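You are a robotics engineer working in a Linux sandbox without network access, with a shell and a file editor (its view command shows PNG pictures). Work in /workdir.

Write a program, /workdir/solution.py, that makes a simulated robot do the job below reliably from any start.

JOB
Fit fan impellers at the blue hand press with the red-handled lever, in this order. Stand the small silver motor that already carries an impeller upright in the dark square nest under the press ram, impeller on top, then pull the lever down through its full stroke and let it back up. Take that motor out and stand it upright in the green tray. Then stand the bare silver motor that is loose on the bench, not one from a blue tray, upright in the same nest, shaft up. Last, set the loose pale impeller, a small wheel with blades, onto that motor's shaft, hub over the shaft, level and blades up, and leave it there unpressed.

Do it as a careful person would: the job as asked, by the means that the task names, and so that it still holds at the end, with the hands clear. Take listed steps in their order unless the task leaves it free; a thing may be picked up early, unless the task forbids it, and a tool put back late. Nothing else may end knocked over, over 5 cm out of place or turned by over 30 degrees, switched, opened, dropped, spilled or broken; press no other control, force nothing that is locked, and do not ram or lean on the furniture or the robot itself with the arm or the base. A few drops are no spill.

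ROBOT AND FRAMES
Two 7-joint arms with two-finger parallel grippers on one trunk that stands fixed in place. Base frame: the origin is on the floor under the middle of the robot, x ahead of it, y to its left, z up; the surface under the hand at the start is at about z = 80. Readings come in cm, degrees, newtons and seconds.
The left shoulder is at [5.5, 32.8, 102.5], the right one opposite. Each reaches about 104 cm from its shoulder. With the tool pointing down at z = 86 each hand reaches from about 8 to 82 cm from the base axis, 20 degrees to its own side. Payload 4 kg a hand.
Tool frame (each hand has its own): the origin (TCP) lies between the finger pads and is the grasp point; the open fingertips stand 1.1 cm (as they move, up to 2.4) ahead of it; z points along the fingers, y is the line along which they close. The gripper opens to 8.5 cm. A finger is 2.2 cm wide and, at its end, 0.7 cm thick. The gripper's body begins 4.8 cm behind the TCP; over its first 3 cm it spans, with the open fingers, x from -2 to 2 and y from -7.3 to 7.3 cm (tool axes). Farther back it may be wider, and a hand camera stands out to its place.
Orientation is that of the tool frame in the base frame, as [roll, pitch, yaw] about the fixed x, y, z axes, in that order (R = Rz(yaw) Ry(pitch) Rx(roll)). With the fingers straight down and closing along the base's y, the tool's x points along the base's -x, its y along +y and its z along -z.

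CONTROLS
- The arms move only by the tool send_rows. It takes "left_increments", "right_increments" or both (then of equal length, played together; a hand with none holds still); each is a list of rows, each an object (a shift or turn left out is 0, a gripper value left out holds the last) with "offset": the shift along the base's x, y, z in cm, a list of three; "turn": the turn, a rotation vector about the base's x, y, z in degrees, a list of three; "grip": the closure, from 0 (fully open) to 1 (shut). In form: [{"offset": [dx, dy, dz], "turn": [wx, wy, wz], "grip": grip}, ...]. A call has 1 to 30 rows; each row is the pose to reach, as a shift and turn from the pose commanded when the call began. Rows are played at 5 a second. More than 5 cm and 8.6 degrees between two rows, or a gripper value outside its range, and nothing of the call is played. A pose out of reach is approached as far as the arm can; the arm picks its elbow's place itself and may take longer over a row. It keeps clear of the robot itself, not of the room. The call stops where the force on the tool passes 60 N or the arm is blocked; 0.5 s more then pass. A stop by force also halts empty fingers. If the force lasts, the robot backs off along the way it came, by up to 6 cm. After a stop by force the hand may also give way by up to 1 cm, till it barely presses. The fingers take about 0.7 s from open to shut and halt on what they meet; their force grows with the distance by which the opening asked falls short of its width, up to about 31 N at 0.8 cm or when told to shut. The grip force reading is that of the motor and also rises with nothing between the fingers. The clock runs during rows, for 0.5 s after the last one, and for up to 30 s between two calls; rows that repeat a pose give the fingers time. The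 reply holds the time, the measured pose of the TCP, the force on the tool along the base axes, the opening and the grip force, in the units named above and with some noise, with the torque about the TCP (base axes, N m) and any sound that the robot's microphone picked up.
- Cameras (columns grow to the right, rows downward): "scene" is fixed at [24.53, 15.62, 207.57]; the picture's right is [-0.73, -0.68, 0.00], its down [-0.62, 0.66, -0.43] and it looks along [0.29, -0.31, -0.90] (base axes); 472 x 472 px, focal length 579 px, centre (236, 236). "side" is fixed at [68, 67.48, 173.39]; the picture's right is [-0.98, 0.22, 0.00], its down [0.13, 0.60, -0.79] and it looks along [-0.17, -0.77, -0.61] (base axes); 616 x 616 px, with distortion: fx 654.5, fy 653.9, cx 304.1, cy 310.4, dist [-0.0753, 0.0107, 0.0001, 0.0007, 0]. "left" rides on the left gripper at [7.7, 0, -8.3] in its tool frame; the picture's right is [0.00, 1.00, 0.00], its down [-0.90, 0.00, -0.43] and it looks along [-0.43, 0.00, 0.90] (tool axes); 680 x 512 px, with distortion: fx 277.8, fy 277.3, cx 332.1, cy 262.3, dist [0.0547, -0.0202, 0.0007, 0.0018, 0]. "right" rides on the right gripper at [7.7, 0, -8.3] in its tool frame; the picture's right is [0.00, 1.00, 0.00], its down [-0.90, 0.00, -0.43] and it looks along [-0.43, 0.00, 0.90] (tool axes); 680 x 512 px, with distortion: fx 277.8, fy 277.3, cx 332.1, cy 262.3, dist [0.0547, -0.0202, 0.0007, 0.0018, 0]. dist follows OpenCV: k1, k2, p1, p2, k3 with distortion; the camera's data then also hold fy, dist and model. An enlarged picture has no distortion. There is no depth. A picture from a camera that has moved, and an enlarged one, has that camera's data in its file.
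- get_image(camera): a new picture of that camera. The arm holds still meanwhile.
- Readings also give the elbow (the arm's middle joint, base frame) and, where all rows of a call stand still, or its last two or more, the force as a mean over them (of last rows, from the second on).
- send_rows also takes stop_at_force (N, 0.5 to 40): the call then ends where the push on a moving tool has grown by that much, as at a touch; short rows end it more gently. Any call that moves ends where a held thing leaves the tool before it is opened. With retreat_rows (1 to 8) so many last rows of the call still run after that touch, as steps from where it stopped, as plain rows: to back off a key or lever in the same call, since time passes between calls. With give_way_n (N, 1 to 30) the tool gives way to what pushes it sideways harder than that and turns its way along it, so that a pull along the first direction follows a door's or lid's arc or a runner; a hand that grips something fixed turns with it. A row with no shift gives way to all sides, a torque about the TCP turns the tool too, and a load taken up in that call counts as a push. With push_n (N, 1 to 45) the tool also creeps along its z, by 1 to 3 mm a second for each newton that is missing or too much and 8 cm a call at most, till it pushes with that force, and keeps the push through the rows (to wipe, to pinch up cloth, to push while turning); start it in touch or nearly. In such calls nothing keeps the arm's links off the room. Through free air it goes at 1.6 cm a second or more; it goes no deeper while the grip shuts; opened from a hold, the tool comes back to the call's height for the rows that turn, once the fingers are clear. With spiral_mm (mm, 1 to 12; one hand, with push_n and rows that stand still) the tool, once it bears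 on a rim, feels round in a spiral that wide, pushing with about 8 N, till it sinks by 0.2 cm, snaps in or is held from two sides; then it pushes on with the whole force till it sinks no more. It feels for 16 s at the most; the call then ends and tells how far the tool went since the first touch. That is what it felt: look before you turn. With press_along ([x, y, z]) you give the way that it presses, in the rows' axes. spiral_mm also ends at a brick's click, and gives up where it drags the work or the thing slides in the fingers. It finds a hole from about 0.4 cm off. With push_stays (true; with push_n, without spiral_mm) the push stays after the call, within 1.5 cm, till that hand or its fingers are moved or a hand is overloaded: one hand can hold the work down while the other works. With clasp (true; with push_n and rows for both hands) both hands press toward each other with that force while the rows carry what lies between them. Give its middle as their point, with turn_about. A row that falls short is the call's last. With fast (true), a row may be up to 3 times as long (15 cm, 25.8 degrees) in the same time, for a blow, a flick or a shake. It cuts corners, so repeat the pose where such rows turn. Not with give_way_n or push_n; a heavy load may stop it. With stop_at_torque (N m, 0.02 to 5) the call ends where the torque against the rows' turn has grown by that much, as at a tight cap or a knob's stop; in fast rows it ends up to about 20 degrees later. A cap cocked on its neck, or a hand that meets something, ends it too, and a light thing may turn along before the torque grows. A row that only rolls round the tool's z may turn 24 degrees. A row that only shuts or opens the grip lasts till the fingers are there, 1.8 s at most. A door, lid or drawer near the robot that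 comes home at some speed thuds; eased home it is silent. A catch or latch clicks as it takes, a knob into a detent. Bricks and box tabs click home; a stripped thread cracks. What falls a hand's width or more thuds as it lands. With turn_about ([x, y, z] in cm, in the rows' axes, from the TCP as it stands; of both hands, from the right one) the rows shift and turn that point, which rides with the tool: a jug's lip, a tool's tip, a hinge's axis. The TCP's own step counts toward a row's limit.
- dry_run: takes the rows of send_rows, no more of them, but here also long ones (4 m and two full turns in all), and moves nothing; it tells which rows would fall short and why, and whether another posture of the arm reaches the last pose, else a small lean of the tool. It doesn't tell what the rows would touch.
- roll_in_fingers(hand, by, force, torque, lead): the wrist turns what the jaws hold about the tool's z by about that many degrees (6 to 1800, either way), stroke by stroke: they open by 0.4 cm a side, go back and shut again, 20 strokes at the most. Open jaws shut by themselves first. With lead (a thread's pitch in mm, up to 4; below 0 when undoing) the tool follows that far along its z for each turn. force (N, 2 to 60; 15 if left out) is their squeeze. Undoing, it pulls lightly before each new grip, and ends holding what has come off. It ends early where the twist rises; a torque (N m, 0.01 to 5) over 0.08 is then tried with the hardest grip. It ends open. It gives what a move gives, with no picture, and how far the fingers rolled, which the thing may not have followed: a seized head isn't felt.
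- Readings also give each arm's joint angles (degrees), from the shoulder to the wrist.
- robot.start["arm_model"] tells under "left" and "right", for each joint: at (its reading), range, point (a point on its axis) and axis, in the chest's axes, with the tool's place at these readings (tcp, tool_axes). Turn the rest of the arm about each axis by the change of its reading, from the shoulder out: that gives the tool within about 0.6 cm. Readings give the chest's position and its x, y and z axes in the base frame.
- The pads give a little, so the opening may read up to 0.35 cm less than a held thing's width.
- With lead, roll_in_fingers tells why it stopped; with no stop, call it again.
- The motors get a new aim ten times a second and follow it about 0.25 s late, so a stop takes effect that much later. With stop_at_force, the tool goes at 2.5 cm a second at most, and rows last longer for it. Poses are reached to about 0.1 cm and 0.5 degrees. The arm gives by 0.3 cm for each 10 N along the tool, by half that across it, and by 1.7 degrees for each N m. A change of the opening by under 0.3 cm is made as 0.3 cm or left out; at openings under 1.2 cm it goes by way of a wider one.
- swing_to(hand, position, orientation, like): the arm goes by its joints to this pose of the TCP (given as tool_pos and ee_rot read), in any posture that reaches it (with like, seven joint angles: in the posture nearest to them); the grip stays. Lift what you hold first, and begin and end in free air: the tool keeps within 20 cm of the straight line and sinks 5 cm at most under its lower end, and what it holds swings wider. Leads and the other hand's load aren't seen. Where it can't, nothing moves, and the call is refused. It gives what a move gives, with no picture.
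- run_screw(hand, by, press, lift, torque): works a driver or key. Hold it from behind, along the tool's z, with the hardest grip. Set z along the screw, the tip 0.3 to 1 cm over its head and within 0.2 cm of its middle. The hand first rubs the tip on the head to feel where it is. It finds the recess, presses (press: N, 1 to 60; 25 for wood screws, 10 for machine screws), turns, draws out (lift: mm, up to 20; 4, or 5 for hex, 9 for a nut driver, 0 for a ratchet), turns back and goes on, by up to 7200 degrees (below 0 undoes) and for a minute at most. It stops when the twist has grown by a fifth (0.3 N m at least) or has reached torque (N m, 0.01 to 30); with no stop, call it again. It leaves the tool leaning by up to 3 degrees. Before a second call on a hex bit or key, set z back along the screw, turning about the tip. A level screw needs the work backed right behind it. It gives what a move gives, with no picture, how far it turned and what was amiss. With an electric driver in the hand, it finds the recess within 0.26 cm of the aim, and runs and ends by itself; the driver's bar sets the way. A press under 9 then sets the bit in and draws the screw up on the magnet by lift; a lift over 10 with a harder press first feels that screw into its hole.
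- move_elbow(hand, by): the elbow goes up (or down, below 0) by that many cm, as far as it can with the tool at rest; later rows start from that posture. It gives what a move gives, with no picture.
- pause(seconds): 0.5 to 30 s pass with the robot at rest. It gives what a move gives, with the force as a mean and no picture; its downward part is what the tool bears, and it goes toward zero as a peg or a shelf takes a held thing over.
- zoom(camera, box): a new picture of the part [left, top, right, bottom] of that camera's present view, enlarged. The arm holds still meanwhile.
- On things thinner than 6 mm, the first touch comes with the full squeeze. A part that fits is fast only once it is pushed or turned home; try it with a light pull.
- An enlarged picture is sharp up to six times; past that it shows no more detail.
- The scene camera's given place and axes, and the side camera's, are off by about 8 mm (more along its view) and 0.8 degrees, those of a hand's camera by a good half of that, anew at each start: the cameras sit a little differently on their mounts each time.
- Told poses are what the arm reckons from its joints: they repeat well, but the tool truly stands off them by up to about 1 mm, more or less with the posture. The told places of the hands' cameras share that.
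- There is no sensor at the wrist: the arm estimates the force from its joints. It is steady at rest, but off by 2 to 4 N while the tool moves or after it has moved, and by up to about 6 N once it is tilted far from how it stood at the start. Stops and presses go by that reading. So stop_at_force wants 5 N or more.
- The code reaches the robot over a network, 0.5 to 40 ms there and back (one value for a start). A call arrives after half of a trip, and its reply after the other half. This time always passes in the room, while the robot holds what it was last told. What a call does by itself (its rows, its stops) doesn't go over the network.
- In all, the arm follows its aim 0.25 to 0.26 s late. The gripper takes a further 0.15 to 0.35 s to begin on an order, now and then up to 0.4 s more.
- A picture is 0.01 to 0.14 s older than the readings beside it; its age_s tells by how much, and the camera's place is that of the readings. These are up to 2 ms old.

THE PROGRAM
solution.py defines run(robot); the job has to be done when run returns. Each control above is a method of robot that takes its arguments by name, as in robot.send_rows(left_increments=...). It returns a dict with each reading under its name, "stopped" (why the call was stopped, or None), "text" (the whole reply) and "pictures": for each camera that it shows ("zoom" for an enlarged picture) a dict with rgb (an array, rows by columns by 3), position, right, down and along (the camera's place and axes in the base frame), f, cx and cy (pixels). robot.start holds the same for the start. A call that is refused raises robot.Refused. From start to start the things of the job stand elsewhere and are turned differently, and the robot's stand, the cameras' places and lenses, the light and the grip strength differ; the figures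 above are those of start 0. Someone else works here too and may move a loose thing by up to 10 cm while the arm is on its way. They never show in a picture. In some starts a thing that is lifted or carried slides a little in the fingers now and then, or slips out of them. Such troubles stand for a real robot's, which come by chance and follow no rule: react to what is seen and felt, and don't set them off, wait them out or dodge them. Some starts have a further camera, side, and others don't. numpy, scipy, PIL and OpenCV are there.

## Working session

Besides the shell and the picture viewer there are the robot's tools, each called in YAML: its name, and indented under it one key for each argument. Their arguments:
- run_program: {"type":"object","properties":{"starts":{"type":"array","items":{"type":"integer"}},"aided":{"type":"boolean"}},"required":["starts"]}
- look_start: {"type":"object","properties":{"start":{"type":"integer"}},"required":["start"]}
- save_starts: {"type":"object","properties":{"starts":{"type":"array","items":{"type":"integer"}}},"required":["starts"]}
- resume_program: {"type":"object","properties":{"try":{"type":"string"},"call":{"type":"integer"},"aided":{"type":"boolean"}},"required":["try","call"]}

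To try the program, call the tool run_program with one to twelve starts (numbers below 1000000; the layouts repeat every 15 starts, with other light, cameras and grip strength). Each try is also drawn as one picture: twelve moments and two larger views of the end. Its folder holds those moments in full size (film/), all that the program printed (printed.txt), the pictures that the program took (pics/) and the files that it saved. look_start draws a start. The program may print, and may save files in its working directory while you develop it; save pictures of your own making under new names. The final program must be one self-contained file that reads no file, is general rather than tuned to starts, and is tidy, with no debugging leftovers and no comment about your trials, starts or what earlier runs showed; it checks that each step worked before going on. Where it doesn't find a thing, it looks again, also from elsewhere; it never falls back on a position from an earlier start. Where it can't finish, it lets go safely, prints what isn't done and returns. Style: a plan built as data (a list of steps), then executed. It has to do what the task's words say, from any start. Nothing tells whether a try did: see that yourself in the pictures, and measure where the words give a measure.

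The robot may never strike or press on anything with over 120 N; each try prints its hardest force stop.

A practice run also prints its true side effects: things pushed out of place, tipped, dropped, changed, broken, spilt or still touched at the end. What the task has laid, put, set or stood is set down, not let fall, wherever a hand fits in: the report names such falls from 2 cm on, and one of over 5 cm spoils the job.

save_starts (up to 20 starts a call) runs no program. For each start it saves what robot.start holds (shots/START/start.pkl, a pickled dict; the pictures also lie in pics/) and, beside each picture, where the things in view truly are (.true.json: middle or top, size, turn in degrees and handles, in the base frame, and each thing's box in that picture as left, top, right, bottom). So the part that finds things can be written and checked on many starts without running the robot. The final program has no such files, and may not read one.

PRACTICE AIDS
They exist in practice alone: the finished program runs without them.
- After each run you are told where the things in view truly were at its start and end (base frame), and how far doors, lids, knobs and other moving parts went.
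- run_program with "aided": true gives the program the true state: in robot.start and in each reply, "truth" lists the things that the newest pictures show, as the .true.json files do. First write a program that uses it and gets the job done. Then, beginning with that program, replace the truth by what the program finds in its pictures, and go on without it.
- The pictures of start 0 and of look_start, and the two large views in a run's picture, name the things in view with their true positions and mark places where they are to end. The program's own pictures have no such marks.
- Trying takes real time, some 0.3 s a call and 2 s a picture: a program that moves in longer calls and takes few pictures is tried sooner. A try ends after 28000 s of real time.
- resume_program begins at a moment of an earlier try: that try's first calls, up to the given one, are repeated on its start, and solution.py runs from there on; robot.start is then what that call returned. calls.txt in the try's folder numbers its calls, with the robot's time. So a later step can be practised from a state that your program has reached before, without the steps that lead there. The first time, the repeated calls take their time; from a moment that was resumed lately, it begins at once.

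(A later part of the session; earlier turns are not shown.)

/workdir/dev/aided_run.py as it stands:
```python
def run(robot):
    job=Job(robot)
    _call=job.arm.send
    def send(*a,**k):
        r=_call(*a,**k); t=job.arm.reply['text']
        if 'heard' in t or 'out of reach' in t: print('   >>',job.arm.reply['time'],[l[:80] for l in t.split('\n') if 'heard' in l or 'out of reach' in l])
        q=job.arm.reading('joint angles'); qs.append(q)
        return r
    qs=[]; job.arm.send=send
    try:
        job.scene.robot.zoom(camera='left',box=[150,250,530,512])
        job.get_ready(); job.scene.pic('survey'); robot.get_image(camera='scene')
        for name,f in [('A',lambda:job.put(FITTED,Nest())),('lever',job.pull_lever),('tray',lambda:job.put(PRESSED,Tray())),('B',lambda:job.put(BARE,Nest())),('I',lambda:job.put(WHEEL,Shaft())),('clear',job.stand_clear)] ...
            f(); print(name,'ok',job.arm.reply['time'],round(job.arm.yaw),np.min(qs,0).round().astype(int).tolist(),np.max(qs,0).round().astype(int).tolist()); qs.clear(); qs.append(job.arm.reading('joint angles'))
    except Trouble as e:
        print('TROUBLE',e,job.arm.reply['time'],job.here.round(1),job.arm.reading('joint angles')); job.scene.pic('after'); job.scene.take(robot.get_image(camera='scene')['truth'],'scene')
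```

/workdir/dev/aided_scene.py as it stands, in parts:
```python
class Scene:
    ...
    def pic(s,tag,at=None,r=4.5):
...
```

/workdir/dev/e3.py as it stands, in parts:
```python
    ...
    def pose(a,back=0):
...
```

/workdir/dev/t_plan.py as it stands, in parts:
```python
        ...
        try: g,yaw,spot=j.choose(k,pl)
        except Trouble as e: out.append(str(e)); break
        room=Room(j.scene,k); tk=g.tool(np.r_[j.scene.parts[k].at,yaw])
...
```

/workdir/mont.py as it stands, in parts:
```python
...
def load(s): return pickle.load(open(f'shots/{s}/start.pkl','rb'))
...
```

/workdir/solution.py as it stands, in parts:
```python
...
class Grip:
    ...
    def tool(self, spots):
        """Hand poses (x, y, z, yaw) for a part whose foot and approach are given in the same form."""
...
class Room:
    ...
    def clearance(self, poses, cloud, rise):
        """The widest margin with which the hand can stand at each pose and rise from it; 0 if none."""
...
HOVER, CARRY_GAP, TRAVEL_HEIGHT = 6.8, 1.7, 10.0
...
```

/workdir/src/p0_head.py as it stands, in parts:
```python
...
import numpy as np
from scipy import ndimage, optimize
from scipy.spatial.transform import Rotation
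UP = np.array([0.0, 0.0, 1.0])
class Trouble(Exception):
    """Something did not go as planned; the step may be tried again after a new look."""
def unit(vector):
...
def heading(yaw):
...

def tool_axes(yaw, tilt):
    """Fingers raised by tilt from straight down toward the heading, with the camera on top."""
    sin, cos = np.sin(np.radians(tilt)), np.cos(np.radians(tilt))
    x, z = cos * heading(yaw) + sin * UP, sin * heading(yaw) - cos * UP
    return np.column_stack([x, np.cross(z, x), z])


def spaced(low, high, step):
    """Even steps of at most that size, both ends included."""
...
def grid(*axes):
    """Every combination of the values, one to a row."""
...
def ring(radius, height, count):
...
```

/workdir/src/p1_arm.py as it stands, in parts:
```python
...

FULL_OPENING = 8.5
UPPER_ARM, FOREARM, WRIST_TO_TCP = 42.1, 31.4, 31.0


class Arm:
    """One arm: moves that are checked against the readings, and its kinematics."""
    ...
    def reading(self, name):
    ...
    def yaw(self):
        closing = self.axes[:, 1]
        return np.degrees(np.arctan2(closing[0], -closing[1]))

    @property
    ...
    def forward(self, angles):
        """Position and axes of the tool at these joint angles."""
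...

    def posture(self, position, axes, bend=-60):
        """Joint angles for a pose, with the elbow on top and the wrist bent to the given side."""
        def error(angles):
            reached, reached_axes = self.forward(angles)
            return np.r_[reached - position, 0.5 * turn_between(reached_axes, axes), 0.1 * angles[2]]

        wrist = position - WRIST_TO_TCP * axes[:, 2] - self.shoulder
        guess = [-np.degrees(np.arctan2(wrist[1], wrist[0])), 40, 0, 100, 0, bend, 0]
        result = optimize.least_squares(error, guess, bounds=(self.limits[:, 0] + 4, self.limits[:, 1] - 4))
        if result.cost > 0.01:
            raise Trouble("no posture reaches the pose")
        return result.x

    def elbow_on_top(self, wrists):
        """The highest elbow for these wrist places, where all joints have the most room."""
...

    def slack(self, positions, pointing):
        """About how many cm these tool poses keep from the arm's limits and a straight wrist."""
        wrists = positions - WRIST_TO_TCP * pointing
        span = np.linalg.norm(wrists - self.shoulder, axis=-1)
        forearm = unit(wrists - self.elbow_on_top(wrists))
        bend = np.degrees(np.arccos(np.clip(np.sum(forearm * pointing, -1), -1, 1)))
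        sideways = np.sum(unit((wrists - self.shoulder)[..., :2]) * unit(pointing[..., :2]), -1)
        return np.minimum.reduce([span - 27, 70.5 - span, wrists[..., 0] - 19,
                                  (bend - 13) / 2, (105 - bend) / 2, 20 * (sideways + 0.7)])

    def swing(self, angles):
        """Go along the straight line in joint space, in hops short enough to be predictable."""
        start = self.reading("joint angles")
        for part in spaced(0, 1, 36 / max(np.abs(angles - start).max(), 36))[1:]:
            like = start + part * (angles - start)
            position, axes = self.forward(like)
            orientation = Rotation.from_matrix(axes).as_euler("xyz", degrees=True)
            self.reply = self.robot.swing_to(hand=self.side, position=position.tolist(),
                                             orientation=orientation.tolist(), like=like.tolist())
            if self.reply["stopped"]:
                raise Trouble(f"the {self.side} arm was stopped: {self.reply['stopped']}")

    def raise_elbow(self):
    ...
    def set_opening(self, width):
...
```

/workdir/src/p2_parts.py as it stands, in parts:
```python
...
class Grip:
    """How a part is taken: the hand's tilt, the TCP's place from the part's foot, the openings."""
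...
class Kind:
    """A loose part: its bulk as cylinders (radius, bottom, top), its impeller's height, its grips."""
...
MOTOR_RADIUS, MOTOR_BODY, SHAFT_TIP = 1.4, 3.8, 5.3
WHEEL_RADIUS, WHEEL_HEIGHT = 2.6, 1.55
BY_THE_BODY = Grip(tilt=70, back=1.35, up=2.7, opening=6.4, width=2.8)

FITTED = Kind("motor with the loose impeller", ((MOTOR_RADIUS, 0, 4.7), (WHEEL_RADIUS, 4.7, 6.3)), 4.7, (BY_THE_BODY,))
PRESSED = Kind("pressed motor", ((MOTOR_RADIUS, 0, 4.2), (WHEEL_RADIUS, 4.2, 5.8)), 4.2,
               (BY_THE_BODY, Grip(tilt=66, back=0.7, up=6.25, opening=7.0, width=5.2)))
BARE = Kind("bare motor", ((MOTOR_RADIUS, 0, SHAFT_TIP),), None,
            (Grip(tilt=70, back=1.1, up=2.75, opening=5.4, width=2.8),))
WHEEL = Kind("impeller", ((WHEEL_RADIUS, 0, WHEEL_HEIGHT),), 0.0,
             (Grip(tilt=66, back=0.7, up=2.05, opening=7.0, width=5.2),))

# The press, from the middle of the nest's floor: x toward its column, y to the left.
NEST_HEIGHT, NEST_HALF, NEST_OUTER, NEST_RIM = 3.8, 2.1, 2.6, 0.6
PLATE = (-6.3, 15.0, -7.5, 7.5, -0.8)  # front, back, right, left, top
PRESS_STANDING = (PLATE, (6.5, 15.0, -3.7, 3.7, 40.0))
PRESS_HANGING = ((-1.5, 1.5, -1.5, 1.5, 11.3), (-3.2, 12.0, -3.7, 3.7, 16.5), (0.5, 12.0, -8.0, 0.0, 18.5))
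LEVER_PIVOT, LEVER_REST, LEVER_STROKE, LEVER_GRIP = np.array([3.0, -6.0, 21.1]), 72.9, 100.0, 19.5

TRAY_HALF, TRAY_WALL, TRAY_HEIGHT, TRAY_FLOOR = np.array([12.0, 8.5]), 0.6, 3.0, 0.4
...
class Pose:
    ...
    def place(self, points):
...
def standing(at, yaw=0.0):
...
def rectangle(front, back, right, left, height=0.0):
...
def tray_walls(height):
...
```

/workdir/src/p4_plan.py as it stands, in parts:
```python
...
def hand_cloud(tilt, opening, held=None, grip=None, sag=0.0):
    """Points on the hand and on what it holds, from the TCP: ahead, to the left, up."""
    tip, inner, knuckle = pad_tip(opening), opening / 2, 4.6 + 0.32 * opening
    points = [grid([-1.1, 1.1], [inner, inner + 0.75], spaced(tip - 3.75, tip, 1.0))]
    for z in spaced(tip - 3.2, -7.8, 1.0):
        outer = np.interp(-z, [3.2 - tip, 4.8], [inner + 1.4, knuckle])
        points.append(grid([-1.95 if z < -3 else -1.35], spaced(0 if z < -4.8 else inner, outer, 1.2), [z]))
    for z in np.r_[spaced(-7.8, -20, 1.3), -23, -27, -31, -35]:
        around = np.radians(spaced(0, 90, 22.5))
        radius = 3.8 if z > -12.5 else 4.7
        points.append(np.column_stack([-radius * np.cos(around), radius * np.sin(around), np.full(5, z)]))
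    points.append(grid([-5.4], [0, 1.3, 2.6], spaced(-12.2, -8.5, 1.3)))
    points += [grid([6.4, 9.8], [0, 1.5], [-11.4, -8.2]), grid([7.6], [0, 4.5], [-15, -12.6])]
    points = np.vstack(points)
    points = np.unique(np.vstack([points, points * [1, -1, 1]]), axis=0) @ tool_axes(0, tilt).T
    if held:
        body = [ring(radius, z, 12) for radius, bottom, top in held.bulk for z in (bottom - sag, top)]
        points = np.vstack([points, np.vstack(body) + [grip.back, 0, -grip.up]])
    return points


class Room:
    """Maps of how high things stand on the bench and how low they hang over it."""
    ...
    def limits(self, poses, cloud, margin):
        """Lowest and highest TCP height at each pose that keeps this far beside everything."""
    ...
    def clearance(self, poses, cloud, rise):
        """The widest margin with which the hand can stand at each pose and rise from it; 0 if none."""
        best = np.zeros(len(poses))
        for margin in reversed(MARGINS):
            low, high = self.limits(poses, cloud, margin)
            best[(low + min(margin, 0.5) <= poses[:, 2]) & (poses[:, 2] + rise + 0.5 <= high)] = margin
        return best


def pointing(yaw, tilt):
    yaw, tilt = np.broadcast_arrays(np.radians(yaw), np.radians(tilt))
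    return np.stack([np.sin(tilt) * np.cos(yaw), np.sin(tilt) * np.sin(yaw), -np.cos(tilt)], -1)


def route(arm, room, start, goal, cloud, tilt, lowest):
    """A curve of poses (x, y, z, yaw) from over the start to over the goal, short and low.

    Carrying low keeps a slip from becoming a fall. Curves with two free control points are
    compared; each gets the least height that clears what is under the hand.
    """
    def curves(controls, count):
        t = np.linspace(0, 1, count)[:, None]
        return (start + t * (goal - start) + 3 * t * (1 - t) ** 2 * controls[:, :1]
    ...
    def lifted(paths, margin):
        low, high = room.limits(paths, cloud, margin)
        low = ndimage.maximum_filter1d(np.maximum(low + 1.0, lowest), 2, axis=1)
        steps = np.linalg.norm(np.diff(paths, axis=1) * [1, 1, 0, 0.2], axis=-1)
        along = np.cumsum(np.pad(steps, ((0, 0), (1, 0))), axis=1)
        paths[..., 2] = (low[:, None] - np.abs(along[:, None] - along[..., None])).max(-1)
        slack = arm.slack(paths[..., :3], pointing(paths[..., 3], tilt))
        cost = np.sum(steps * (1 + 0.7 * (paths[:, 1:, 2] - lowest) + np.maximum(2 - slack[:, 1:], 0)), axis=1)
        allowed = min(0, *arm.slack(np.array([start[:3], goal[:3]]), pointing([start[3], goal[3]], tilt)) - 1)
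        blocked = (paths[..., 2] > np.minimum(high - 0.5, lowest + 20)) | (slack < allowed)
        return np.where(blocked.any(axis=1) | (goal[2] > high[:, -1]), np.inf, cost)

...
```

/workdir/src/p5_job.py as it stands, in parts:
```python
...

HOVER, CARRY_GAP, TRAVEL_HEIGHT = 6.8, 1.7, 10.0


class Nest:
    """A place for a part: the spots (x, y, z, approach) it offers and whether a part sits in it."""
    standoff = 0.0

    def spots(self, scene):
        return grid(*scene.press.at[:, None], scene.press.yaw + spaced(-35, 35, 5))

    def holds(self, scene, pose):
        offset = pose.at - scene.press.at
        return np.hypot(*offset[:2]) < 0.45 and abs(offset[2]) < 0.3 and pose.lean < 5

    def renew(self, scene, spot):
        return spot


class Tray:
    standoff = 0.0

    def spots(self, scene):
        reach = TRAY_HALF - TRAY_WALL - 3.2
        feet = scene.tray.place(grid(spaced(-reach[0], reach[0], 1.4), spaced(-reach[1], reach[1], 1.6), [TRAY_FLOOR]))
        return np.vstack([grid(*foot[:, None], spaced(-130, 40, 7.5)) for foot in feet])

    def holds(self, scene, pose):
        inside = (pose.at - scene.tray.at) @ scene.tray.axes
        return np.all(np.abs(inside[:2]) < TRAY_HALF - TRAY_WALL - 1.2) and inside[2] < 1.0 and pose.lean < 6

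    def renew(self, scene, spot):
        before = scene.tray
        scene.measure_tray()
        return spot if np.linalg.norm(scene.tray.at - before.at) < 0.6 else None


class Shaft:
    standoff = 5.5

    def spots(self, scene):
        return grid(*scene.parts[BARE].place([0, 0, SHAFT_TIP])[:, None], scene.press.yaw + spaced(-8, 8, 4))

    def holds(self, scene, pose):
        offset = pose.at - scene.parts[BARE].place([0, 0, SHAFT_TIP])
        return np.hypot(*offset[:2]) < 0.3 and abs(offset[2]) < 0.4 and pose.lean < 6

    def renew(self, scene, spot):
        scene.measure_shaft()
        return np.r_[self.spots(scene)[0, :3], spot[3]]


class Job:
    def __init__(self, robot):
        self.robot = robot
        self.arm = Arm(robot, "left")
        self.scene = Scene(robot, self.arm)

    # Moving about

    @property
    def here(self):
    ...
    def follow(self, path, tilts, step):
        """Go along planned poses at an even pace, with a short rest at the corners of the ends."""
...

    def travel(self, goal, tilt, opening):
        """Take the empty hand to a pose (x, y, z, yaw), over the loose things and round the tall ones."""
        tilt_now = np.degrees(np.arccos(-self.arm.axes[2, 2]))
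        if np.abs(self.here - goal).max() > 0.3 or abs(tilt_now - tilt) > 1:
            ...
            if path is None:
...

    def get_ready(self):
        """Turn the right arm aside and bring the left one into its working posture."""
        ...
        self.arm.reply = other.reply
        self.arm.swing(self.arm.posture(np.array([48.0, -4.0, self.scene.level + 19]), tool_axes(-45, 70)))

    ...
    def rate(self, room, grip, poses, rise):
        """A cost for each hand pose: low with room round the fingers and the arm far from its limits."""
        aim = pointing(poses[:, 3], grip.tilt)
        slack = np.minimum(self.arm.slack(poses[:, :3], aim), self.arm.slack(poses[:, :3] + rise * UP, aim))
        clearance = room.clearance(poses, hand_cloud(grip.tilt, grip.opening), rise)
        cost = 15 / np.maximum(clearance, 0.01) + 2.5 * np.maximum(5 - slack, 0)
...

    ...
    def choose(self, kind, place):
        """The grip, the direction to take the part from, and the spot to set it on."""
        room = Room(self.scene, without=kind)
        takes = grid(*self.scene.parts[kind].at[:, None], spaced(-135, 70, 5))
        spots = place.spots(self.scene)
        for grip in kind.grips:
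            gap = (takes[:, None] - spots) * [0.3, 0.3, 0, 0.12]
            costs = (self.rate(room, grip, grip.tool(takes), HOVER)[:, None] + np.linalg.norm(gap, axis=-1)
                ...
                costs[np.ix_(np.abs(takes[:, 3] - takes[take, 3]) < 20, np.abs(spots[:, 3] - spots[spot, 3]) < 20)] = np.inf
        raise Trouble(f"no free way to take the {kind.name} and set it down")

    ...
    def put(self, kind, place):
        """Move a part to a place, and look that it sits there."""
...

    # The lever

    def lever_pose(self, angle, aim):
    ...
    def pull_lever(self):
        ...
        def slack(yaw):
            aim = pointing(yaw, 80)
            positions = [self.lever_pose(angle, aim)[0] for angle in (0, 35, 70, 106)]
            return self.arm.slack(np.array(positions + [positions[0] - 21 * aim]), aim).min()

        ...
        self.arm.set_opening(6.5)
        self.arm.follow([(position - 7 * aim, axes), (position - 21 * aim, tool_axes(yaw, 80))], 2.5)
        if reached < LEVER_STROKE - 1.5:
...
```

```bash
cd /workdir; python3 - <<'E'
s=open('src/p1_arm.py').read()
old=s[s.index("    def slack(self, positions"):s.index("    def swing(self, angles):")]
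new='''    def slack(self, positions, yaw, tilt):
        """About how many cm these tool poses keep from the arm's limits and from a straight wrist."""
        wrists = positions - WRIST_TO_TCP * pointing(yaw, tilt)
        line = wrists - self.shoulder
        span = np.linalg.norm(line, axis=-1)
        forearm = unit(wrists - self.elbow_on_top(wrists))
        bend = np.degrees(np.arccos(np.clip(np.sum(forearm * pointing(yaw, tilt), -1), -1, 1)))
        twist = np.abs(yaw - np.degrees(np.arctan2(line[..., 1], line[..., 0])))
        return np.minimum.reduce([span - 27, 70.5 - span, wrists[..., 0] - 19,
                                  (bend - 13) / 2, (105 - bend) / 2, (140 - twist) / 4])

'''
s=s.replace(old,new)
s=s.replace('''        closing = self.axes[:, 1]
        return np.degrees(np.arctan2(closing[0], -closing[1]))
''','''        """The hand's heading, counted from the direction in which the arm reaches out."""
        closing, line = self.axes[:, 1], self.position - self.shoulder
        outward = np.degrees(np.arctan2(line[1], line[0]))
        return outward + (np.degrees(np.arctan2(closing[0], -closing[1])) - outward + 180) % 360 - 180

    @property
    def tilt(self):
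        return np.degrees(np.arctan2(self.axes[2, 0], -self.axes[2, 2]))
''')
s=s.replace('''    def posture(self, position, axes, bend=-60):
        """Joint angles for a pose, with the elbow on top and the wrist bent to the given side."""
''','''    def posture(self, pose, tilt):
        """Joint angles for a pose, elbow on top; the wrist bends down for a steep hand, else up."""
        position, axes = pose[:3], tool_axes(pose[3], tilt)

''').replace("40, 0, 100, 0, bend, 0]","40, 0, 100, 0, 60 if tilt < STEEP else -60, 0]")
s=s.replace("FULL_OPENING = 8.5\n","FULL_OPENING = 8.5\nSTEEP = 45  # a hand tilted by less than this works from above\n")
open('src/p1_arm.py','w').write(s)

s=open('src/p0_head.py').read()
s=s.replace('''def tool_axes(yaw, tilt):
    """Fingers raised by tilt from straight down toward the heading, with the camera on top."""
    sin, cos = np.sin(np.radians(tilt)), np.cos(np.radians(tilt))
    x, z = cos * heading(yaw) + sin * UP, sin * heading(yaw) - cos * UP
''','''def pointing(yaw, tilt):
    """The direction that is raised by tilt from straight down, toward the heading."""
    yaw, tilt = np.broadcast_arrays(np.radians(yaw), np.radians(tilt))
    return np.stack([np.sin(tilt) * np.cos(yaw), np.sin(tilt) * np.sin(yaw), -np.cos(tilt)], -1)


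def tool_axes(yaw, tilt):
    """The tool's axes with the fingers pointing that way and the camera on top."""
    x, z = pointing(yaw, tilt + 90), pointing(yaw, tilt)
''')
open('src/p0_head.py','w').write(s)

s=open('src/p4_plan.py').read()
s=s[:s.index("def pointing(yaw")]+s[s.index("def route("):]
s=s.replace("arm.slack(paths[..., :3], pointing(paths[..., 3], tilt))","arm.slack(paths[..., :3], paths[..., 3], tilt)")
s=s.replace("allowed = min(0, *arm.slack(np.array([start[:3], goal[:3]]), pointing([start[3], goal[3]], tilt)) - 1)","allowed = np.minimum(slack[:, [0, -1]].min(axis=1, keepdims=True) - 0.5, 0)")
s=s.replace("low + min(margin, 0.5)","low + min(margin, 0.35)")
old=s[s.index("    for z in spaced(tip - 3.2"):s.index("    points.append(grid([-5.4]")]
new='''    sides = [-1, 1] if tilt < STEEP else [-1]
    for z in spaced(tip - 3.2, -7.8, 1.0):
        outer = np.interp(-z, [3.2 - tip, 4.8], [inner + 1.4, knuckle])
        across = spaced(0 if z < -4.8 else inner, outer, 1.2)
        points.append(grid(np.multiply(sides, 1.95 if z < -3 else 1.35), across, [z]))
    for z in np.r_[spaced(-7.8, -20, 1.3), -23, -27, -31, -35]:
        body = ring(3.8 if z > -12.5 else 4.7, z, 16)
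        points.append(body if tilt < STEEP else body[body[:, 0] < 0.01])
'''
s=s.replace(old,new).replace("np.unique(np.vstack([points, points * [1, -1, 1]]), axis=0)","np.unique(np.vstack([points, points * [1, -1, 1]]).round(3), axis=0)")
open('src/p4_plan.py','w').write(s)

s=open('src/p2_parts.py').read()
old=s[s.index("BY_THE_BODY = "):s.index("# The press, from")]
new='''BY_THE_BODY = Grip(tilt=70, back=1.35, up=2.7, opening=6.4, width=2.8)


def from_above(up, opening, width):
    return tuple(Grip(tilt, 0.0, up, opening, width) for tilt in (0, 15, -15))


FITTED = Kind("motor with the loose impeller", ((MOTOR_RADIUS, 0, 4.7), (WHEEL_RADIUS, 4.7, 6.3)), 4.7,
              (BY_THE_BODY,) + from_above(6.0, 6.8, 5.2))
PRESSED = Kind("pressed motor", ((MOTOR_RADIUS, 0, 4.2), (WHEEL_RADIUS, 4.2, 5.8)), 4.2,
               (BY_THE_BODY, Grip(tilt=66, back=0.7, up=6.25, opening=7.0, width=5.2)) + from_above(5.5, 6.8, 5.2))
BARE = Kind("bare motor", ((MOTOR_RADIUS, 0, SHAFT_TIP),), None,
            (Grip(tilt=70, back=1.1, up=2.75, opening=5.4, width=2.8),) + from_above(3.1, 5.0, 2.8))
WHEEL = Kind("impeller", ((WHEEL_RADIUS, 0, WHEEL_HEIGHT),), 0.0,
             (Grip(tilt=66, back=0.7, up=2.05, opening=7.0, width=5.2),) + from_above(2.55, 6.8, 5.2))

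'''
s=s.replace(old,new); open('src/p2_parts.py','w').write(s)

s=open('src/p5_job.py').read()
s=s.replace('''HOVER, CARRY_GAP, TRAVEL_HEIGHT = 6.8, 1.7, 10.0
''','''HOVER, CARRY_GAP, TRAVEL_HEIGHT = 6.8, 1.7, 10.0
HOME = np.array([47.0, -6.0, 99.0, -45.0])  # free air in front of the machines, where the wrist changes its bend
LOOKOUTS, LOOKOUT_TILT = np.array([[40.0, -14.0, 109.0, -15.0], [39.0, 14.0, 109.0, 0.0]]), 22


class NoWay(Trouble):
    """The part cannot be taken where it stands in a way that suits its place."""
''')
s=s.replace('''    standoff = 0.0

    def spots(self, scene):
        return grid(*scene.press.at''','''    standoff, tilts = 0.0, (STEEP, 90)

    def spots(self, scene):
        return grid(*scene.press.at''')
s=s.replace('''class Tray:
    standoff = 0.0
''','''class Tray:
    standoff, tilts = 0.0, (-90, 90)
''').replace("    standoff = 5.5\n","    standoff, tilts = 5.5, (STEEP, 90)\n")
s=s.replace('''class Job:
''','''class OpenBench:
    """Free bench near a hemmed-in part, from where it can be taken with level fingers."""
    standoff, tilts = 0.0, (-90, STEEP)

    def __init__(self, kind):
        self.kind = kind

    def roomy(self, scene, feet):
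        room = Room(scene, without=self.kind)
        around = np.vstack([ring(radius, 0, 24) for radius in (2, 4, 6)])
        return room.limits(np.column_stack([feet, np.zeros(len(feet))]), around, 1.0)[0] < scene.level

    def spots(self, scene):
        feet = grid(*(scene.parts[self.kind].at[:2, None] + spaced(-18, 18, 2)), [scene.level])
        on_bench = np.vstack([scene.press.place(rectangle(*PLATE)), *map(scene.tray.place, tray_walls(0))])
        feet = feet[spatial.Delaunay(on_bench[:, :2]).find_simplex(feet[:, :2]) >= 0]
        feet = feet[self.roomy(scene, feet) & (feet[:, 0] < scene.press.at[0] - 8)]
        return np.vstack([np.empty((0, 4))] + [grid(*foot[:, None], spaced(-180, 120, 20)) for foot in feet])

    def holds(self, scene, pose):
        return self.roomy(scene, pose.at[None])[0] and pose.lean < 5

    def renew(self, scene, spot):
        return spot


class Job:
''')
old=s[s.index("    def travel(self"):s.index("    def get_ready")]
new='''    def cross(self, goal, tilt):
        """Take the empty hand to a pose (x, y, z, yaw), over the low things and round the tall ones."""
        tilts = (self.arm.tilt, tilt)
        if np.abs(self.here - goal).max() > 0.3 or abs(tilts[0] - tilt) > 1:
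            cloud = np.vstack([hand_cloud(each, self.arm.opening) for each in tilts])
            path = route(self.arm, Room(self.scene), self.here, goal, cloud, tilt, self.scene.level + TRAVEL_HEIGHT)
            if path is None:
                raise Trouble("no free way for the hand")
            self.follow(np.vstack([self.here, path, goal]), tilts, 3.5)
        self.arm.raise_elbow()

    def travel(self, goal, tilt, opening):
        """Go to a pose, by way of home if the wrist has to bend the other way for it."""
        if (self.arm.tilt < STEEP) != (tilt < STEEP):
            self.cross(HOME, 0 if self.arm.tilt < STEEP else 70)
            self.arm.swing(self.arm.posture(HOME, tilt))
        self.cross(goal, tilt)
        if abs(self.arm.opening - opening) > 0.3:
            self.arm.set_opening(opening)

'''
s=s.replace(old,new)
s=s.replace("self.arm.swing(self.arm.posture(np.array([48.0, -4.0, self.scene.level + 19]), tool_axes(-45, 70)))","""self.arm.swing(self.arm.posture(LOOKOUTS[1], LOOKOUT_TILT))
        self.scene.pic('survey'); self.follow(np.array([self.here, LOOKOUTS[0]]), (LOOKOUT_TILT,) * 2, 4); self.scene.pic('survey')""")
s=s.replace('''        aim = pointing(poses[:, 3], grip.tilt)
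        slack = np.minimum(self.arm.slack(poses[:, :3], aim), self.arm.slack(poses[:, :3] + rise * UP, aim))
''','''        slack = np.minimum(*(self.arm.slack(poses[:, :3] + up * UP, poses[:, 3], grip.tilt) for up in (0, rise)))
''')
s=s.replace('''        takes = grid(*self.scene.parts[kind].at[:, None], spaced(-135, 70, 5))
        spots = place.spots(self.scene)
        for grip in kind.grips:
''','''        foot, press = self.scene.parts[kind].at, self.scene.press
        under_ram = np.linalg.norm((foot - press.at)[:2]) < 4
        takes = grid(*foot[:, None], press.yaw + spaced(-45, 45, 5) if under_ram else spaced(-180, 120, 5))
        spots = place.spots(self.scene)
        for grip in (grip for grip in kind.grips if len(spots) and place.tilts[0] < grip.tilt < place.tilts[1]):
''')
s=s.replace('raise Trouble(f"no free way to take the','raise NoWay(f"no free way to take the')
s=s.replace('''            aim = pointing(yaw, 80)
            positions =''','''            aim = pointing(yaw, 80)
            positions =''').replace("self.arm.slack(np.array(positions + [positions[0] - 21 * aim]), aim).min()","self.arm.slack(np.array(positions + [positions[0] - 21 * aim]), yaw, 80).min()")
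s=s.replace('''    # The lever
''','''    def move(self, kind, place):
        try:
            self.put(kind, place)
        except NoWay:
            self.put(kind, OpenBench(kind))
            self.put(kind, place)

    # The lever
''')
s=s.replace("(position - 21 * aim, tool_axes(yaw, 80))], 2.5)","(position - 21 * aim, tool_axes(yaw, 80))], 2.5)")
open('src/p5_job.py','w').write(s)
s=open('src/p0_head.py').read().replace("import ndimage, optimize","import ndimage, optimize, spatial"); open('src/p0_head.py','w').write(s)
s=open('dev/aided_run.py').read().replace("job.put(","job.move(").replace("job.scene.pic('survey'); ",""); open('dev/aided_run.py','w').write(s)
s=open('dev/t_plan.py').read()
s=s.replace("        except Trouble as e: out.append(str(e)); break","""        except Trouble as e:
            g,yaw,spot=j.choose(k,OpenBench(k)); out.append(f'STAGE {g.tilt} {yaw} {spot}'); j.scene.parts[k]=standing(spot[:3]); g,yaw,spot=j.choose(k,pl)""")
open('dev/t_plan.py','w').write(s)
E
cat > mk_aided.sh <<'E'
cat src/p0_head.py src/p1_arm.py src/p2_parts.py src/p4_plan.py dev/aided_scene.py src/p5_job.py dev/aided_run.py > solution.py
E
sh mk_aided.sh; python3 dev/t_plan.py
cat > dev/t_arm.py <<'E'
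import pickle,sys
exec(open('solution.py').read())
class R: pass
for s in [0,1,4,14]:
    r=R(); r.start=pickle.load(open(f'shots/{s}/start.pkl','rb'))
    a=Arm(r,'left'); q0=a.reading('joint angles')
    for q in [a.posture(LOOKOUTS[1],LOOKOUT_TILT),a.posture(LOOKOUTS[0],LOOKOUT_TILT),a.posture(HOME,0),a.posture(HOME,70)]:
        P=np.array([a.forward(q0+t*(q-q0))[0] for t in np.linspace(0,1,30)])
        print(s,np.round(q).astype(int),'min',P.min(0).round(),'max',P.max(0).round()); q0=q
E
python3 dev/t_arm.py
```

```text
0 moto g3 -15>-15 c1.5/1.5 L13 hi13 mx6.1 | pres g3 -15>-78 c1.5/1.0 L61 hi35 mx6.1 | bare g3 -110>-10 c0.6/1.5 L34 hi13 mx6.1 | impe g2 -75>-8 c1.5/0.6 L32 hi11 mx10.8 0.6
1 moto g3 -70>-15 c1.5/1.5 L16 hi14 mx6.1 | pres g3 -15>-63 c1.5/1.0 L49 hi31 mx6.1 | bare g3 -65>-10 c1.5/1.5 L18 hi13 mx6.1 | impe g2 -85>-8 c1.5/0.6 L29 hi11 mx10.8 0.5
0 [ 41  -3   0 105  16  62 -47] min [ 37.  14. 109.] max [ 39.  34. 114.]
0 [ 62  26   0  69  17  71 -51] min [ 39. -14. 109.] max [ 42.  14. 110.]
0 [43 38  0 63  0 79  2] min [ 40. -14.  99.] max [ 47.  -6. 109.]
0 [ 42  27   0 138   4 -55  -1] min [ 47. -10.  91.] max [53. -6. 99.]
1 [ 41  -3   0 105  16  62 -47] min [ 36.  14. 109.] max [ 39.  34. 115.]
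1 [ 62  26   0  69  17  71 -51] min [ 39. -14. 109.] max [ 42.  14. 110.]
1 [43 38  0 63  0 79  2] min [ 40. -14.  99.] max [ 47.  -6. 109.]
1 [ 42  27   0 137   4 -55  -1] min [ 47. -10.  91.] max [53. -6. 99.]
4 [ 41  -3   0 105  16  62 -47] min [ 37.  14. 109.] max [ 39.  34. 116.]
4 [ 62  26   0  69  17  71 -51] min [ 39. -14. 109.] max [ 42.  14. 110.]
4 [43 38  0 63  0 79  2] min [ 40. -14.  99.] max [ 47.  -6. 109.]
4 [ 42  27   0 137   4 -55  -1] min [ 47. -10.  91.] max [53. -6. 99.]
14 [ 41  -3   0 105  16  62 -47] min [ 36.  14. 109.] max [ 39.  34. 115.]
14 [ 62  26   0  69  17  71 -51] min [ 39. -14. 109.] max [ 42.  14. 110.]
14 [43 38  0 63  0 79  2] min [ 40. -14.  99.] max [ 47.  -6. 109.]
14 [ 42  27   0 137   4 -55  -1] min [ 47. -10.  91.] max [53. -6. 99.]Traceback (most recent call last):
  File "/workdir/dev/t_plan.py", line 10, in <module>
    try: g,yaw,spot=j.choose(k,pl)
                    ~~~~~~~~^^^^^^
  File "<string>", line 649, in choose
NoWay: no free way to take the bare motor and set it down

During handling of the above exception, another exception occurred:

Traceback (most recent call last):
  File "/workdir/dev/t_plan.py", line 12, in <module>
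    g,yaw,spot=j.choose(k,OpenBench(k)); out.append(f'STAGE {g.tilt} {yaw} {spot}'); j.scene.parts[k]=standing(spot[:3]); g,yaw,spot=j.choose(k,pl)
               ~~~~~~~~^^^^^^^^^^^^^^^^
  File "<string>", line 649, in choose
NoWay: no free way to take the bare motor and set it down
```

```bash
cd /workdir; cat > /tmp/d.py <<'E'
import pickle,sys,time,json,glob
exec(open('solution.py').read())
class R: pass
s=2
r=R(); r.start=pickle.load(open(f'shots/{s}/start.pkl','rb'))
r.start['truth']=[t for f in glob.glob(f'shots/{s}/pics/*.true.json') for t in json.load(open(f))['things']]
j=Job(r); del j.scene.parts[FITTED]; k=BARE
print(len(OpenBench(k).spots(j.scene)))
room=Room(j.scene,k); takes=grid(*j.scene.parts[k].at[:,None],spaced(-180,120,15))
np.set_printoptions(linewidth=200,precision=1,suppress=True)
print(takes[:,3])
for g in k.grips:
    P=g.tool(takes); print(g); print(j.arm.slack(P[:,:3],P[:,3],g.tilt)); print(j.arm.slack(P[:,:3]+HOVER*UP,P[:,3],g.tilt)); print(room.clearance(P,hand_cloud(g.tilt,g.opening),HOVER)); print(*room.limits(P,hand_cloud(g.tilt,g.opening),.6),sep='\n')
E
python3 /tmp/d.py
```

```text
176
[-180. -165. -150. -135. -120. -105.  -90.  -75.  -60.  -45.  -30.  -15.    0.   15.   30.   45.   60.   75.   90.  105.  120.]
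Grip(tilt=70, back=1.1, up=2.75, opening=5.4, width=2.8)
[-27.7 -23.8 -18.7 -12.5  -5.4   2.2  10.   17.4  19.9  15.9  15.1  16.3  15.3  13.5   5.8  -2.   -9.3 -15.9 -21.6 -26.  -29.2]
[-27.3 -23.4 -18.3 -12.   -4.9   2.8  10.7  18.2  19.   15.   14.2  16.3  15.3  14.2   6.4  -1.4  -8.8 -15.5 -21.2 -25.6 -28.8]
[0. 0. 0. 0. 0. 0. 0. 0. 0. 0. 0. 0. 0. 0. 0. 0. 0. 0. 0. 0. 0.]
[ 85.2 125.5 125.5 125.5 124.7  86.6  86.6  85.2  85.2  84.7  84.7  84.7  84.7  84.7  84.7  84.7  84.7 118.4 119.7 119.7 119.2]
[ 89.2  88.   88.   83.6  82.   82.   82.   83.6  94.6 100.4   inf   inf   inf   inf   inf   inf   inf   inf   inf   inf   inf]
Grip(tilt=0, back=0.0, up=3.1, opening=5.0, width=2.8)
[-1.6 -1.6 -1.6 -1.6 -1.6 -1.6 -1.6 -1.6 -1.6 -1.6 -1.6 -1.6 -1.6 -1.6 -1.6 -1.6 -1.6 -1.6 -1.6 -1.6 -3.5]
[-3.  -3.  -3.  -3.  -3.  -3.  -3.  -3.  -3.  -3.  -3.  -3.  -3.  -3.  -3.  -3.  -3.  -3.  -3.  -3.  -3.5]
[0. 0. 0. 0. 0. 0. 0. 0. 0. 0. 0. 0. 0. 0. 0. 0. 0. 0. 0. 0. 0.]
[85.1 85.1 85.1 85.1 85.1 85.1 80.  85.1 85.1 85.1 85.1 85.1 85.1 85.1 85.1 85.1 85.1 85.1 80.  85.1 85.1]
[67.3 67.3 67.3 67.3 67.3 67.3 67.3 67.3 67.3 67.3 67.3 67.3 67.3 67.3 67.3 67.3 67.3 67.3 67.3 67.3 67.3]
Grip(tilt=15, back=0.0, up=3.1, opening=5.0, width=2.8)
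[-8.2 -6.9 -5.3 -3.4 -1.4  0.7  2.6  4.3  5.5  6.3  6.4  6.   4.9  3.4  1.6 -0.4 -2.5 -4.5 -6.2 -7.7 -8.7]
[-9.4 -8.1 -6.5 -4.7 -2.7 -0.6  1.3  2.9  4.1  4.8  5.   4.5  3.5  2.   0.3 -1.7 -3.8 -5.7 -7.4 -8.9 -9.9]
[0. 0. 0. 0. 0. 0. 0. 0. 0. 0. 0. 0. 0. 0. 0. 0. 0. 0. 0. 0. 0.]
[85.3 94.7 98.9 95.  85.3 82.6 80.6 82.6 85.3 85.3 85.3 85.3 85.3 85.3 85.3 85.3 84.7 84.7 73.9 84.7 84.7]
[67.4 66.  61.3 60.8 61.8 66.  61.3 60.8 65.6 77.6 85.8 85.8 85.8 88.8 83.8 86.8 86.8 85.8 85.8 85.8 86.2]
Grip(tilt=-15, back=0.0, up=3.1, opening=5.0, width=2.8)
[-0.5  3.4  1.6 -0.4 -2.5 -4.5 -6.2 -7.7 -8.7 -9.3 -9.4 -9.  -8.2 -6.9 -5.3 -3.4 -1.4  0.7  2.6  1.4 -2.7]
[ -0.5   2.    0.3  -1.7  -3.8  -5.7  -7.4  -8.9  -9.9 -10.5 -10.6 -10.2  -9.4  -8.1  -6.5  -4.7  -2.7  -0.6   1.3   1.4  -2.7]
[0.  0.  0.  0.  0.  0.  0.6 0.  0.  0.  0.  0.  0.  0.  0.  0.  0.  0.  0.  0.  0. ]
[ 85.3  85.3  85.3  85.3  84.7  84.7  73.4  84.7  84.7  85.3  85.3  85.3  85.3 111.3 118.4 115.3 111.3  82.6  80.6  82.6  85.3]
[92.3  inf  inf  inf  inf  inf  inf 94.3 94.3 87.2 79.2 67.6 67.4 66.  61.3 60.8 61.8 66.  61.3 60.8 65.6]
```

```bash
cd /workdir; python3 - <<'E'
s=open('src/p2_parts.py').read()
old=s[s.index("BY_THE_BODY = "):s.index("# The press, from")]
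new='''BY_THE_BODY = Grip(tilt=70, back=1.35, up=2.7, opening=6.4, width=2.8)

FITTED = Kind("motor with the loose impeller", ((MOTOR_RADIUS, 0, 4.7), (WHEEL_RADIUS, 4.7, 6.3)), 4.7,
              (BY_THE_BODY, Grip(tilt=70, back=0.7, up=6.3, opening=6.6, width=5.2)))
PRESSED = Kind("pressed motor", ((MOTOR_RADIUS, 0, 4.2), (WHEEL_RADIUS, 4.2, 5.8)), 4.2,
               (BY_THE_BODY, Grip(tilt=70, back=0.7, up=5.8, opening=6.6, width=5.2)))
BARE = Kind("bare motor", ((MOTOR_RADIUS, 0, SHAFT_TIP),), None,
            (Grip(tilt=70, back=1.1, up=2.75, opening=5.4, width=2.8),
             Grip(tilt=70, back=1.2, up=5.95, opening=3.6, width=0.3)))
WHEEL = Kind("impeller", ((WHEEL_RADIUS, 0, WHEEL_HEIGHT),), 0.0,
             (Grip(tilt=66, back=0.7, up=2.05, opening=6.8, width=5.2),
              Grip(tilt=0, back=0.0, up=2.5, opening=6.6, width=5.2),
              Grip(tilt=25, back=0.3, up=2.6, opening=6.6, width=5.2)))

'''
s=s.replace(old,new); open('src/p2_parts.py','w').write(s)
s=open('src/p5_job.py').read()
s=s.replace("standoff, tilts = 0.0, (STEEP, 90)","standoff, grips = 0.0, slice(1)").replace("standoff, tilts = 0.0, (-90, 90)","standoff, grips = 0.0, slice(None)").replace("standoff, tilts = 5.5, (STEEP, 90)","standoff, grips = 5.5, slice(1)").replace("standoff, tilts = 0.0, (-90, STEEP)","standoff, grips = 0.0, slice(None)")
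s=s.replace("for grip in (grip for grip in kind.grips if len(spots) and place.tilts[0] < grip.tilt < place.tilts[1]):","for grip in kind.grips[place.grips] if len(spots) else ():")
s=s.replace("[47.0, -6.0, 99.0, -45.0]","[47.0, -7.0, 102.0, -45.0]")
open('src/p5_job.py','w').write(s)
E
sh mk_aided.sh; python3 dev/t_plan.py
```

```text
0 moto g3 -15>-15 c1.5/1.5 L13 hi13 mx6.1 | pres g3 -15>-78 c1.5/1.0 L61 hi35 mx6.1 | bare g3 -110>-10 c0.6/1.5 L34 hi13 mx6.1 | impe g2 -75>-8 c1.5/0.6 L32 hi11 mx10.8 0.5
1 moto g3 -70>-15 c1.5/1.5 L16 hi14 mx6.1 | pres g3 -15>-63 c1.5/1.0 L49 hi31 mx6.1 | bare g3 -65>-10 c1.5/1.5 L18 hi13 mx6.1 | impe g2 -85>-8 c1.5/0.6 L29 hi11 mx10.8 0.5
2 moto g3 5>5 c1.5/1.5 L16 hi13 mx6.1 | pres g3 -15>-71 c1.5/1.0 L59 hi37 mx6.1 | STAGE 70 -40.0 [ 58.5 -11.   80.  -40. ] | bare g3 -10>-10 c1.5/1.5 L20 hi15 mx6.1 | impe g2 -30>-8 c1.5/0.6 L33 hi12 mx10.8 0.5
3 moto g3 25>15 c1.5/1.5 L18 hi13 mx6.1 | pres g3 -15>-108 c1.5/1.0 L51 hi36 mx6.1 | bare g3 50>10 c1.5/1.5 L28 hi13 mx6.1 | impe g2 -75>-8 c1.5/0.6 L24 hi11 mx10.8 0.5
4 moto g3 30>15 c1.5/1.5 L23 hi14 mx6.1 | pres g3 -15>-56 c1.5/1.0 L53 hi39 mx6.1 | bare g3 -65>-10 c1.0/1.5 L32 hi15 mx6.1 | impe g2 30>8 c1.5/0.6 L19 hi12 mx10.8 0.5
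5 moto g3 40>15 c1.5/1.5 L17 hi13 mx6.1 | pres g3 -15>-86 c1.5/1.0 L49 hi33 mx6.1 | bare g3 -85>-10 c1.5/1.5 L33 hi13 mx6.1 | impe g2 -90>-8 c1.5/0.6 L23 hi11 mx10.8 0.5
6 moto g3 15>15 c1.5/1.5 L16 hi13 mx6.1 | pres g3 -15>-93 c1.5/1.0 L63 hi38 mx6.1 | bare g3 45>10 c1.5/1.5 L27 hi13 mx6.1 | impe g2 -45>-8 c1.5/0.6 L34 hi12 mx10.8 0.5
7 moto g3 10>10 c1.5/1.5 L16 hi13 mx6.1 | pres g3 -15>-56 c1.5/1.0 L48 hi28 mx6.1 | bare g3 -10>-10 c1.5/1.5 L19 hi15 mx6.1 | impe g2 -75>-8 c1.5/0.6 L26 hi11 mx10.8 0.5
8 moto g3 30>15 c1.5/1.5 L30 hi13 mx6.1 | pres g3 -15>-41 c1.5/1.0 L51 hi28 mx6.1 | bare g3 -45>-10 c1.5/1.5 L24 hi13 mx6.1 | impe g2 -65>-8 c1.5/0.6 L29 hi11 mx10.8 0.5
9 moto g3 -15>-15 c1.5/1.5 L20 hi14 mx6.1 | pres g3 -15>-34 c1.5/1.0 L58 hi42 mx6.1 | bare g3 60>10 c1.5/1.5 L23 hi13 mx6.1 | impe g2 35>8 c1.5/0.6 L25 hi12 mx10.8 0.5
10 moto g3 20>15 c1.5/1.5 L16 hi13 mx6.1 | pres g3 -15>-71 c1.5/0.25 L58 hi25 mx6.1 | bare g3 -90>-10 c1.5/1.5 L42 hi13 mx6.1 | impe g2 -20>-8 c1.5/0.6 L30 hi12 mx10.8 0.5
11 moto g3 -50>-5 c1.5/1.5 L28 hi15 mx6.1 | pres g3 -5>-63 c1.5/1.0 L46 hi32 mx6.1 | bare g3 20>10 c1.5/1.5 L18 hi13 mx6.1 | impe g2 -85>-8 c1.5/0.6 L28 hi11 mx10.8 0.5
12 moto g3 40>15 c1.5/1.5 L26 hi13 mx6.1 | pres g3 -15>-63 c1.5/1.0 L52 hi31 mx6.1 | bare g3 -45>-10 c1.5/1.5 L31 hi14 mx6.1 | impe g2 -80>-8 c1.5/0.6 L33 hi12 mx10.8 0.5
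13 moto g3 0>0 c1.0/1.5 L9 hi9 mx6.1 | pres g3 -10>-12 c1.5/1.0 L48 hi41 mx6.1 | bare g3 -40>-10 c1.5/1.5 L22 hi13 mx6.1 | impe g2 0>0 c1.5/0.6 L28 hi12 mx10.8 0.5
14 moto g3 50>15 c1.5/1.5 L20 hi13 mx6.1 | pres g3 -10>-12 c1.5/1.0 L47 hi30 mx6.1 | bare g3 25>10 c1.5/1.5 L32 hi13 mx6.1 | impe g2 0>0 c1.5/0.6 L36 hi13 mx10.8 0.5
```

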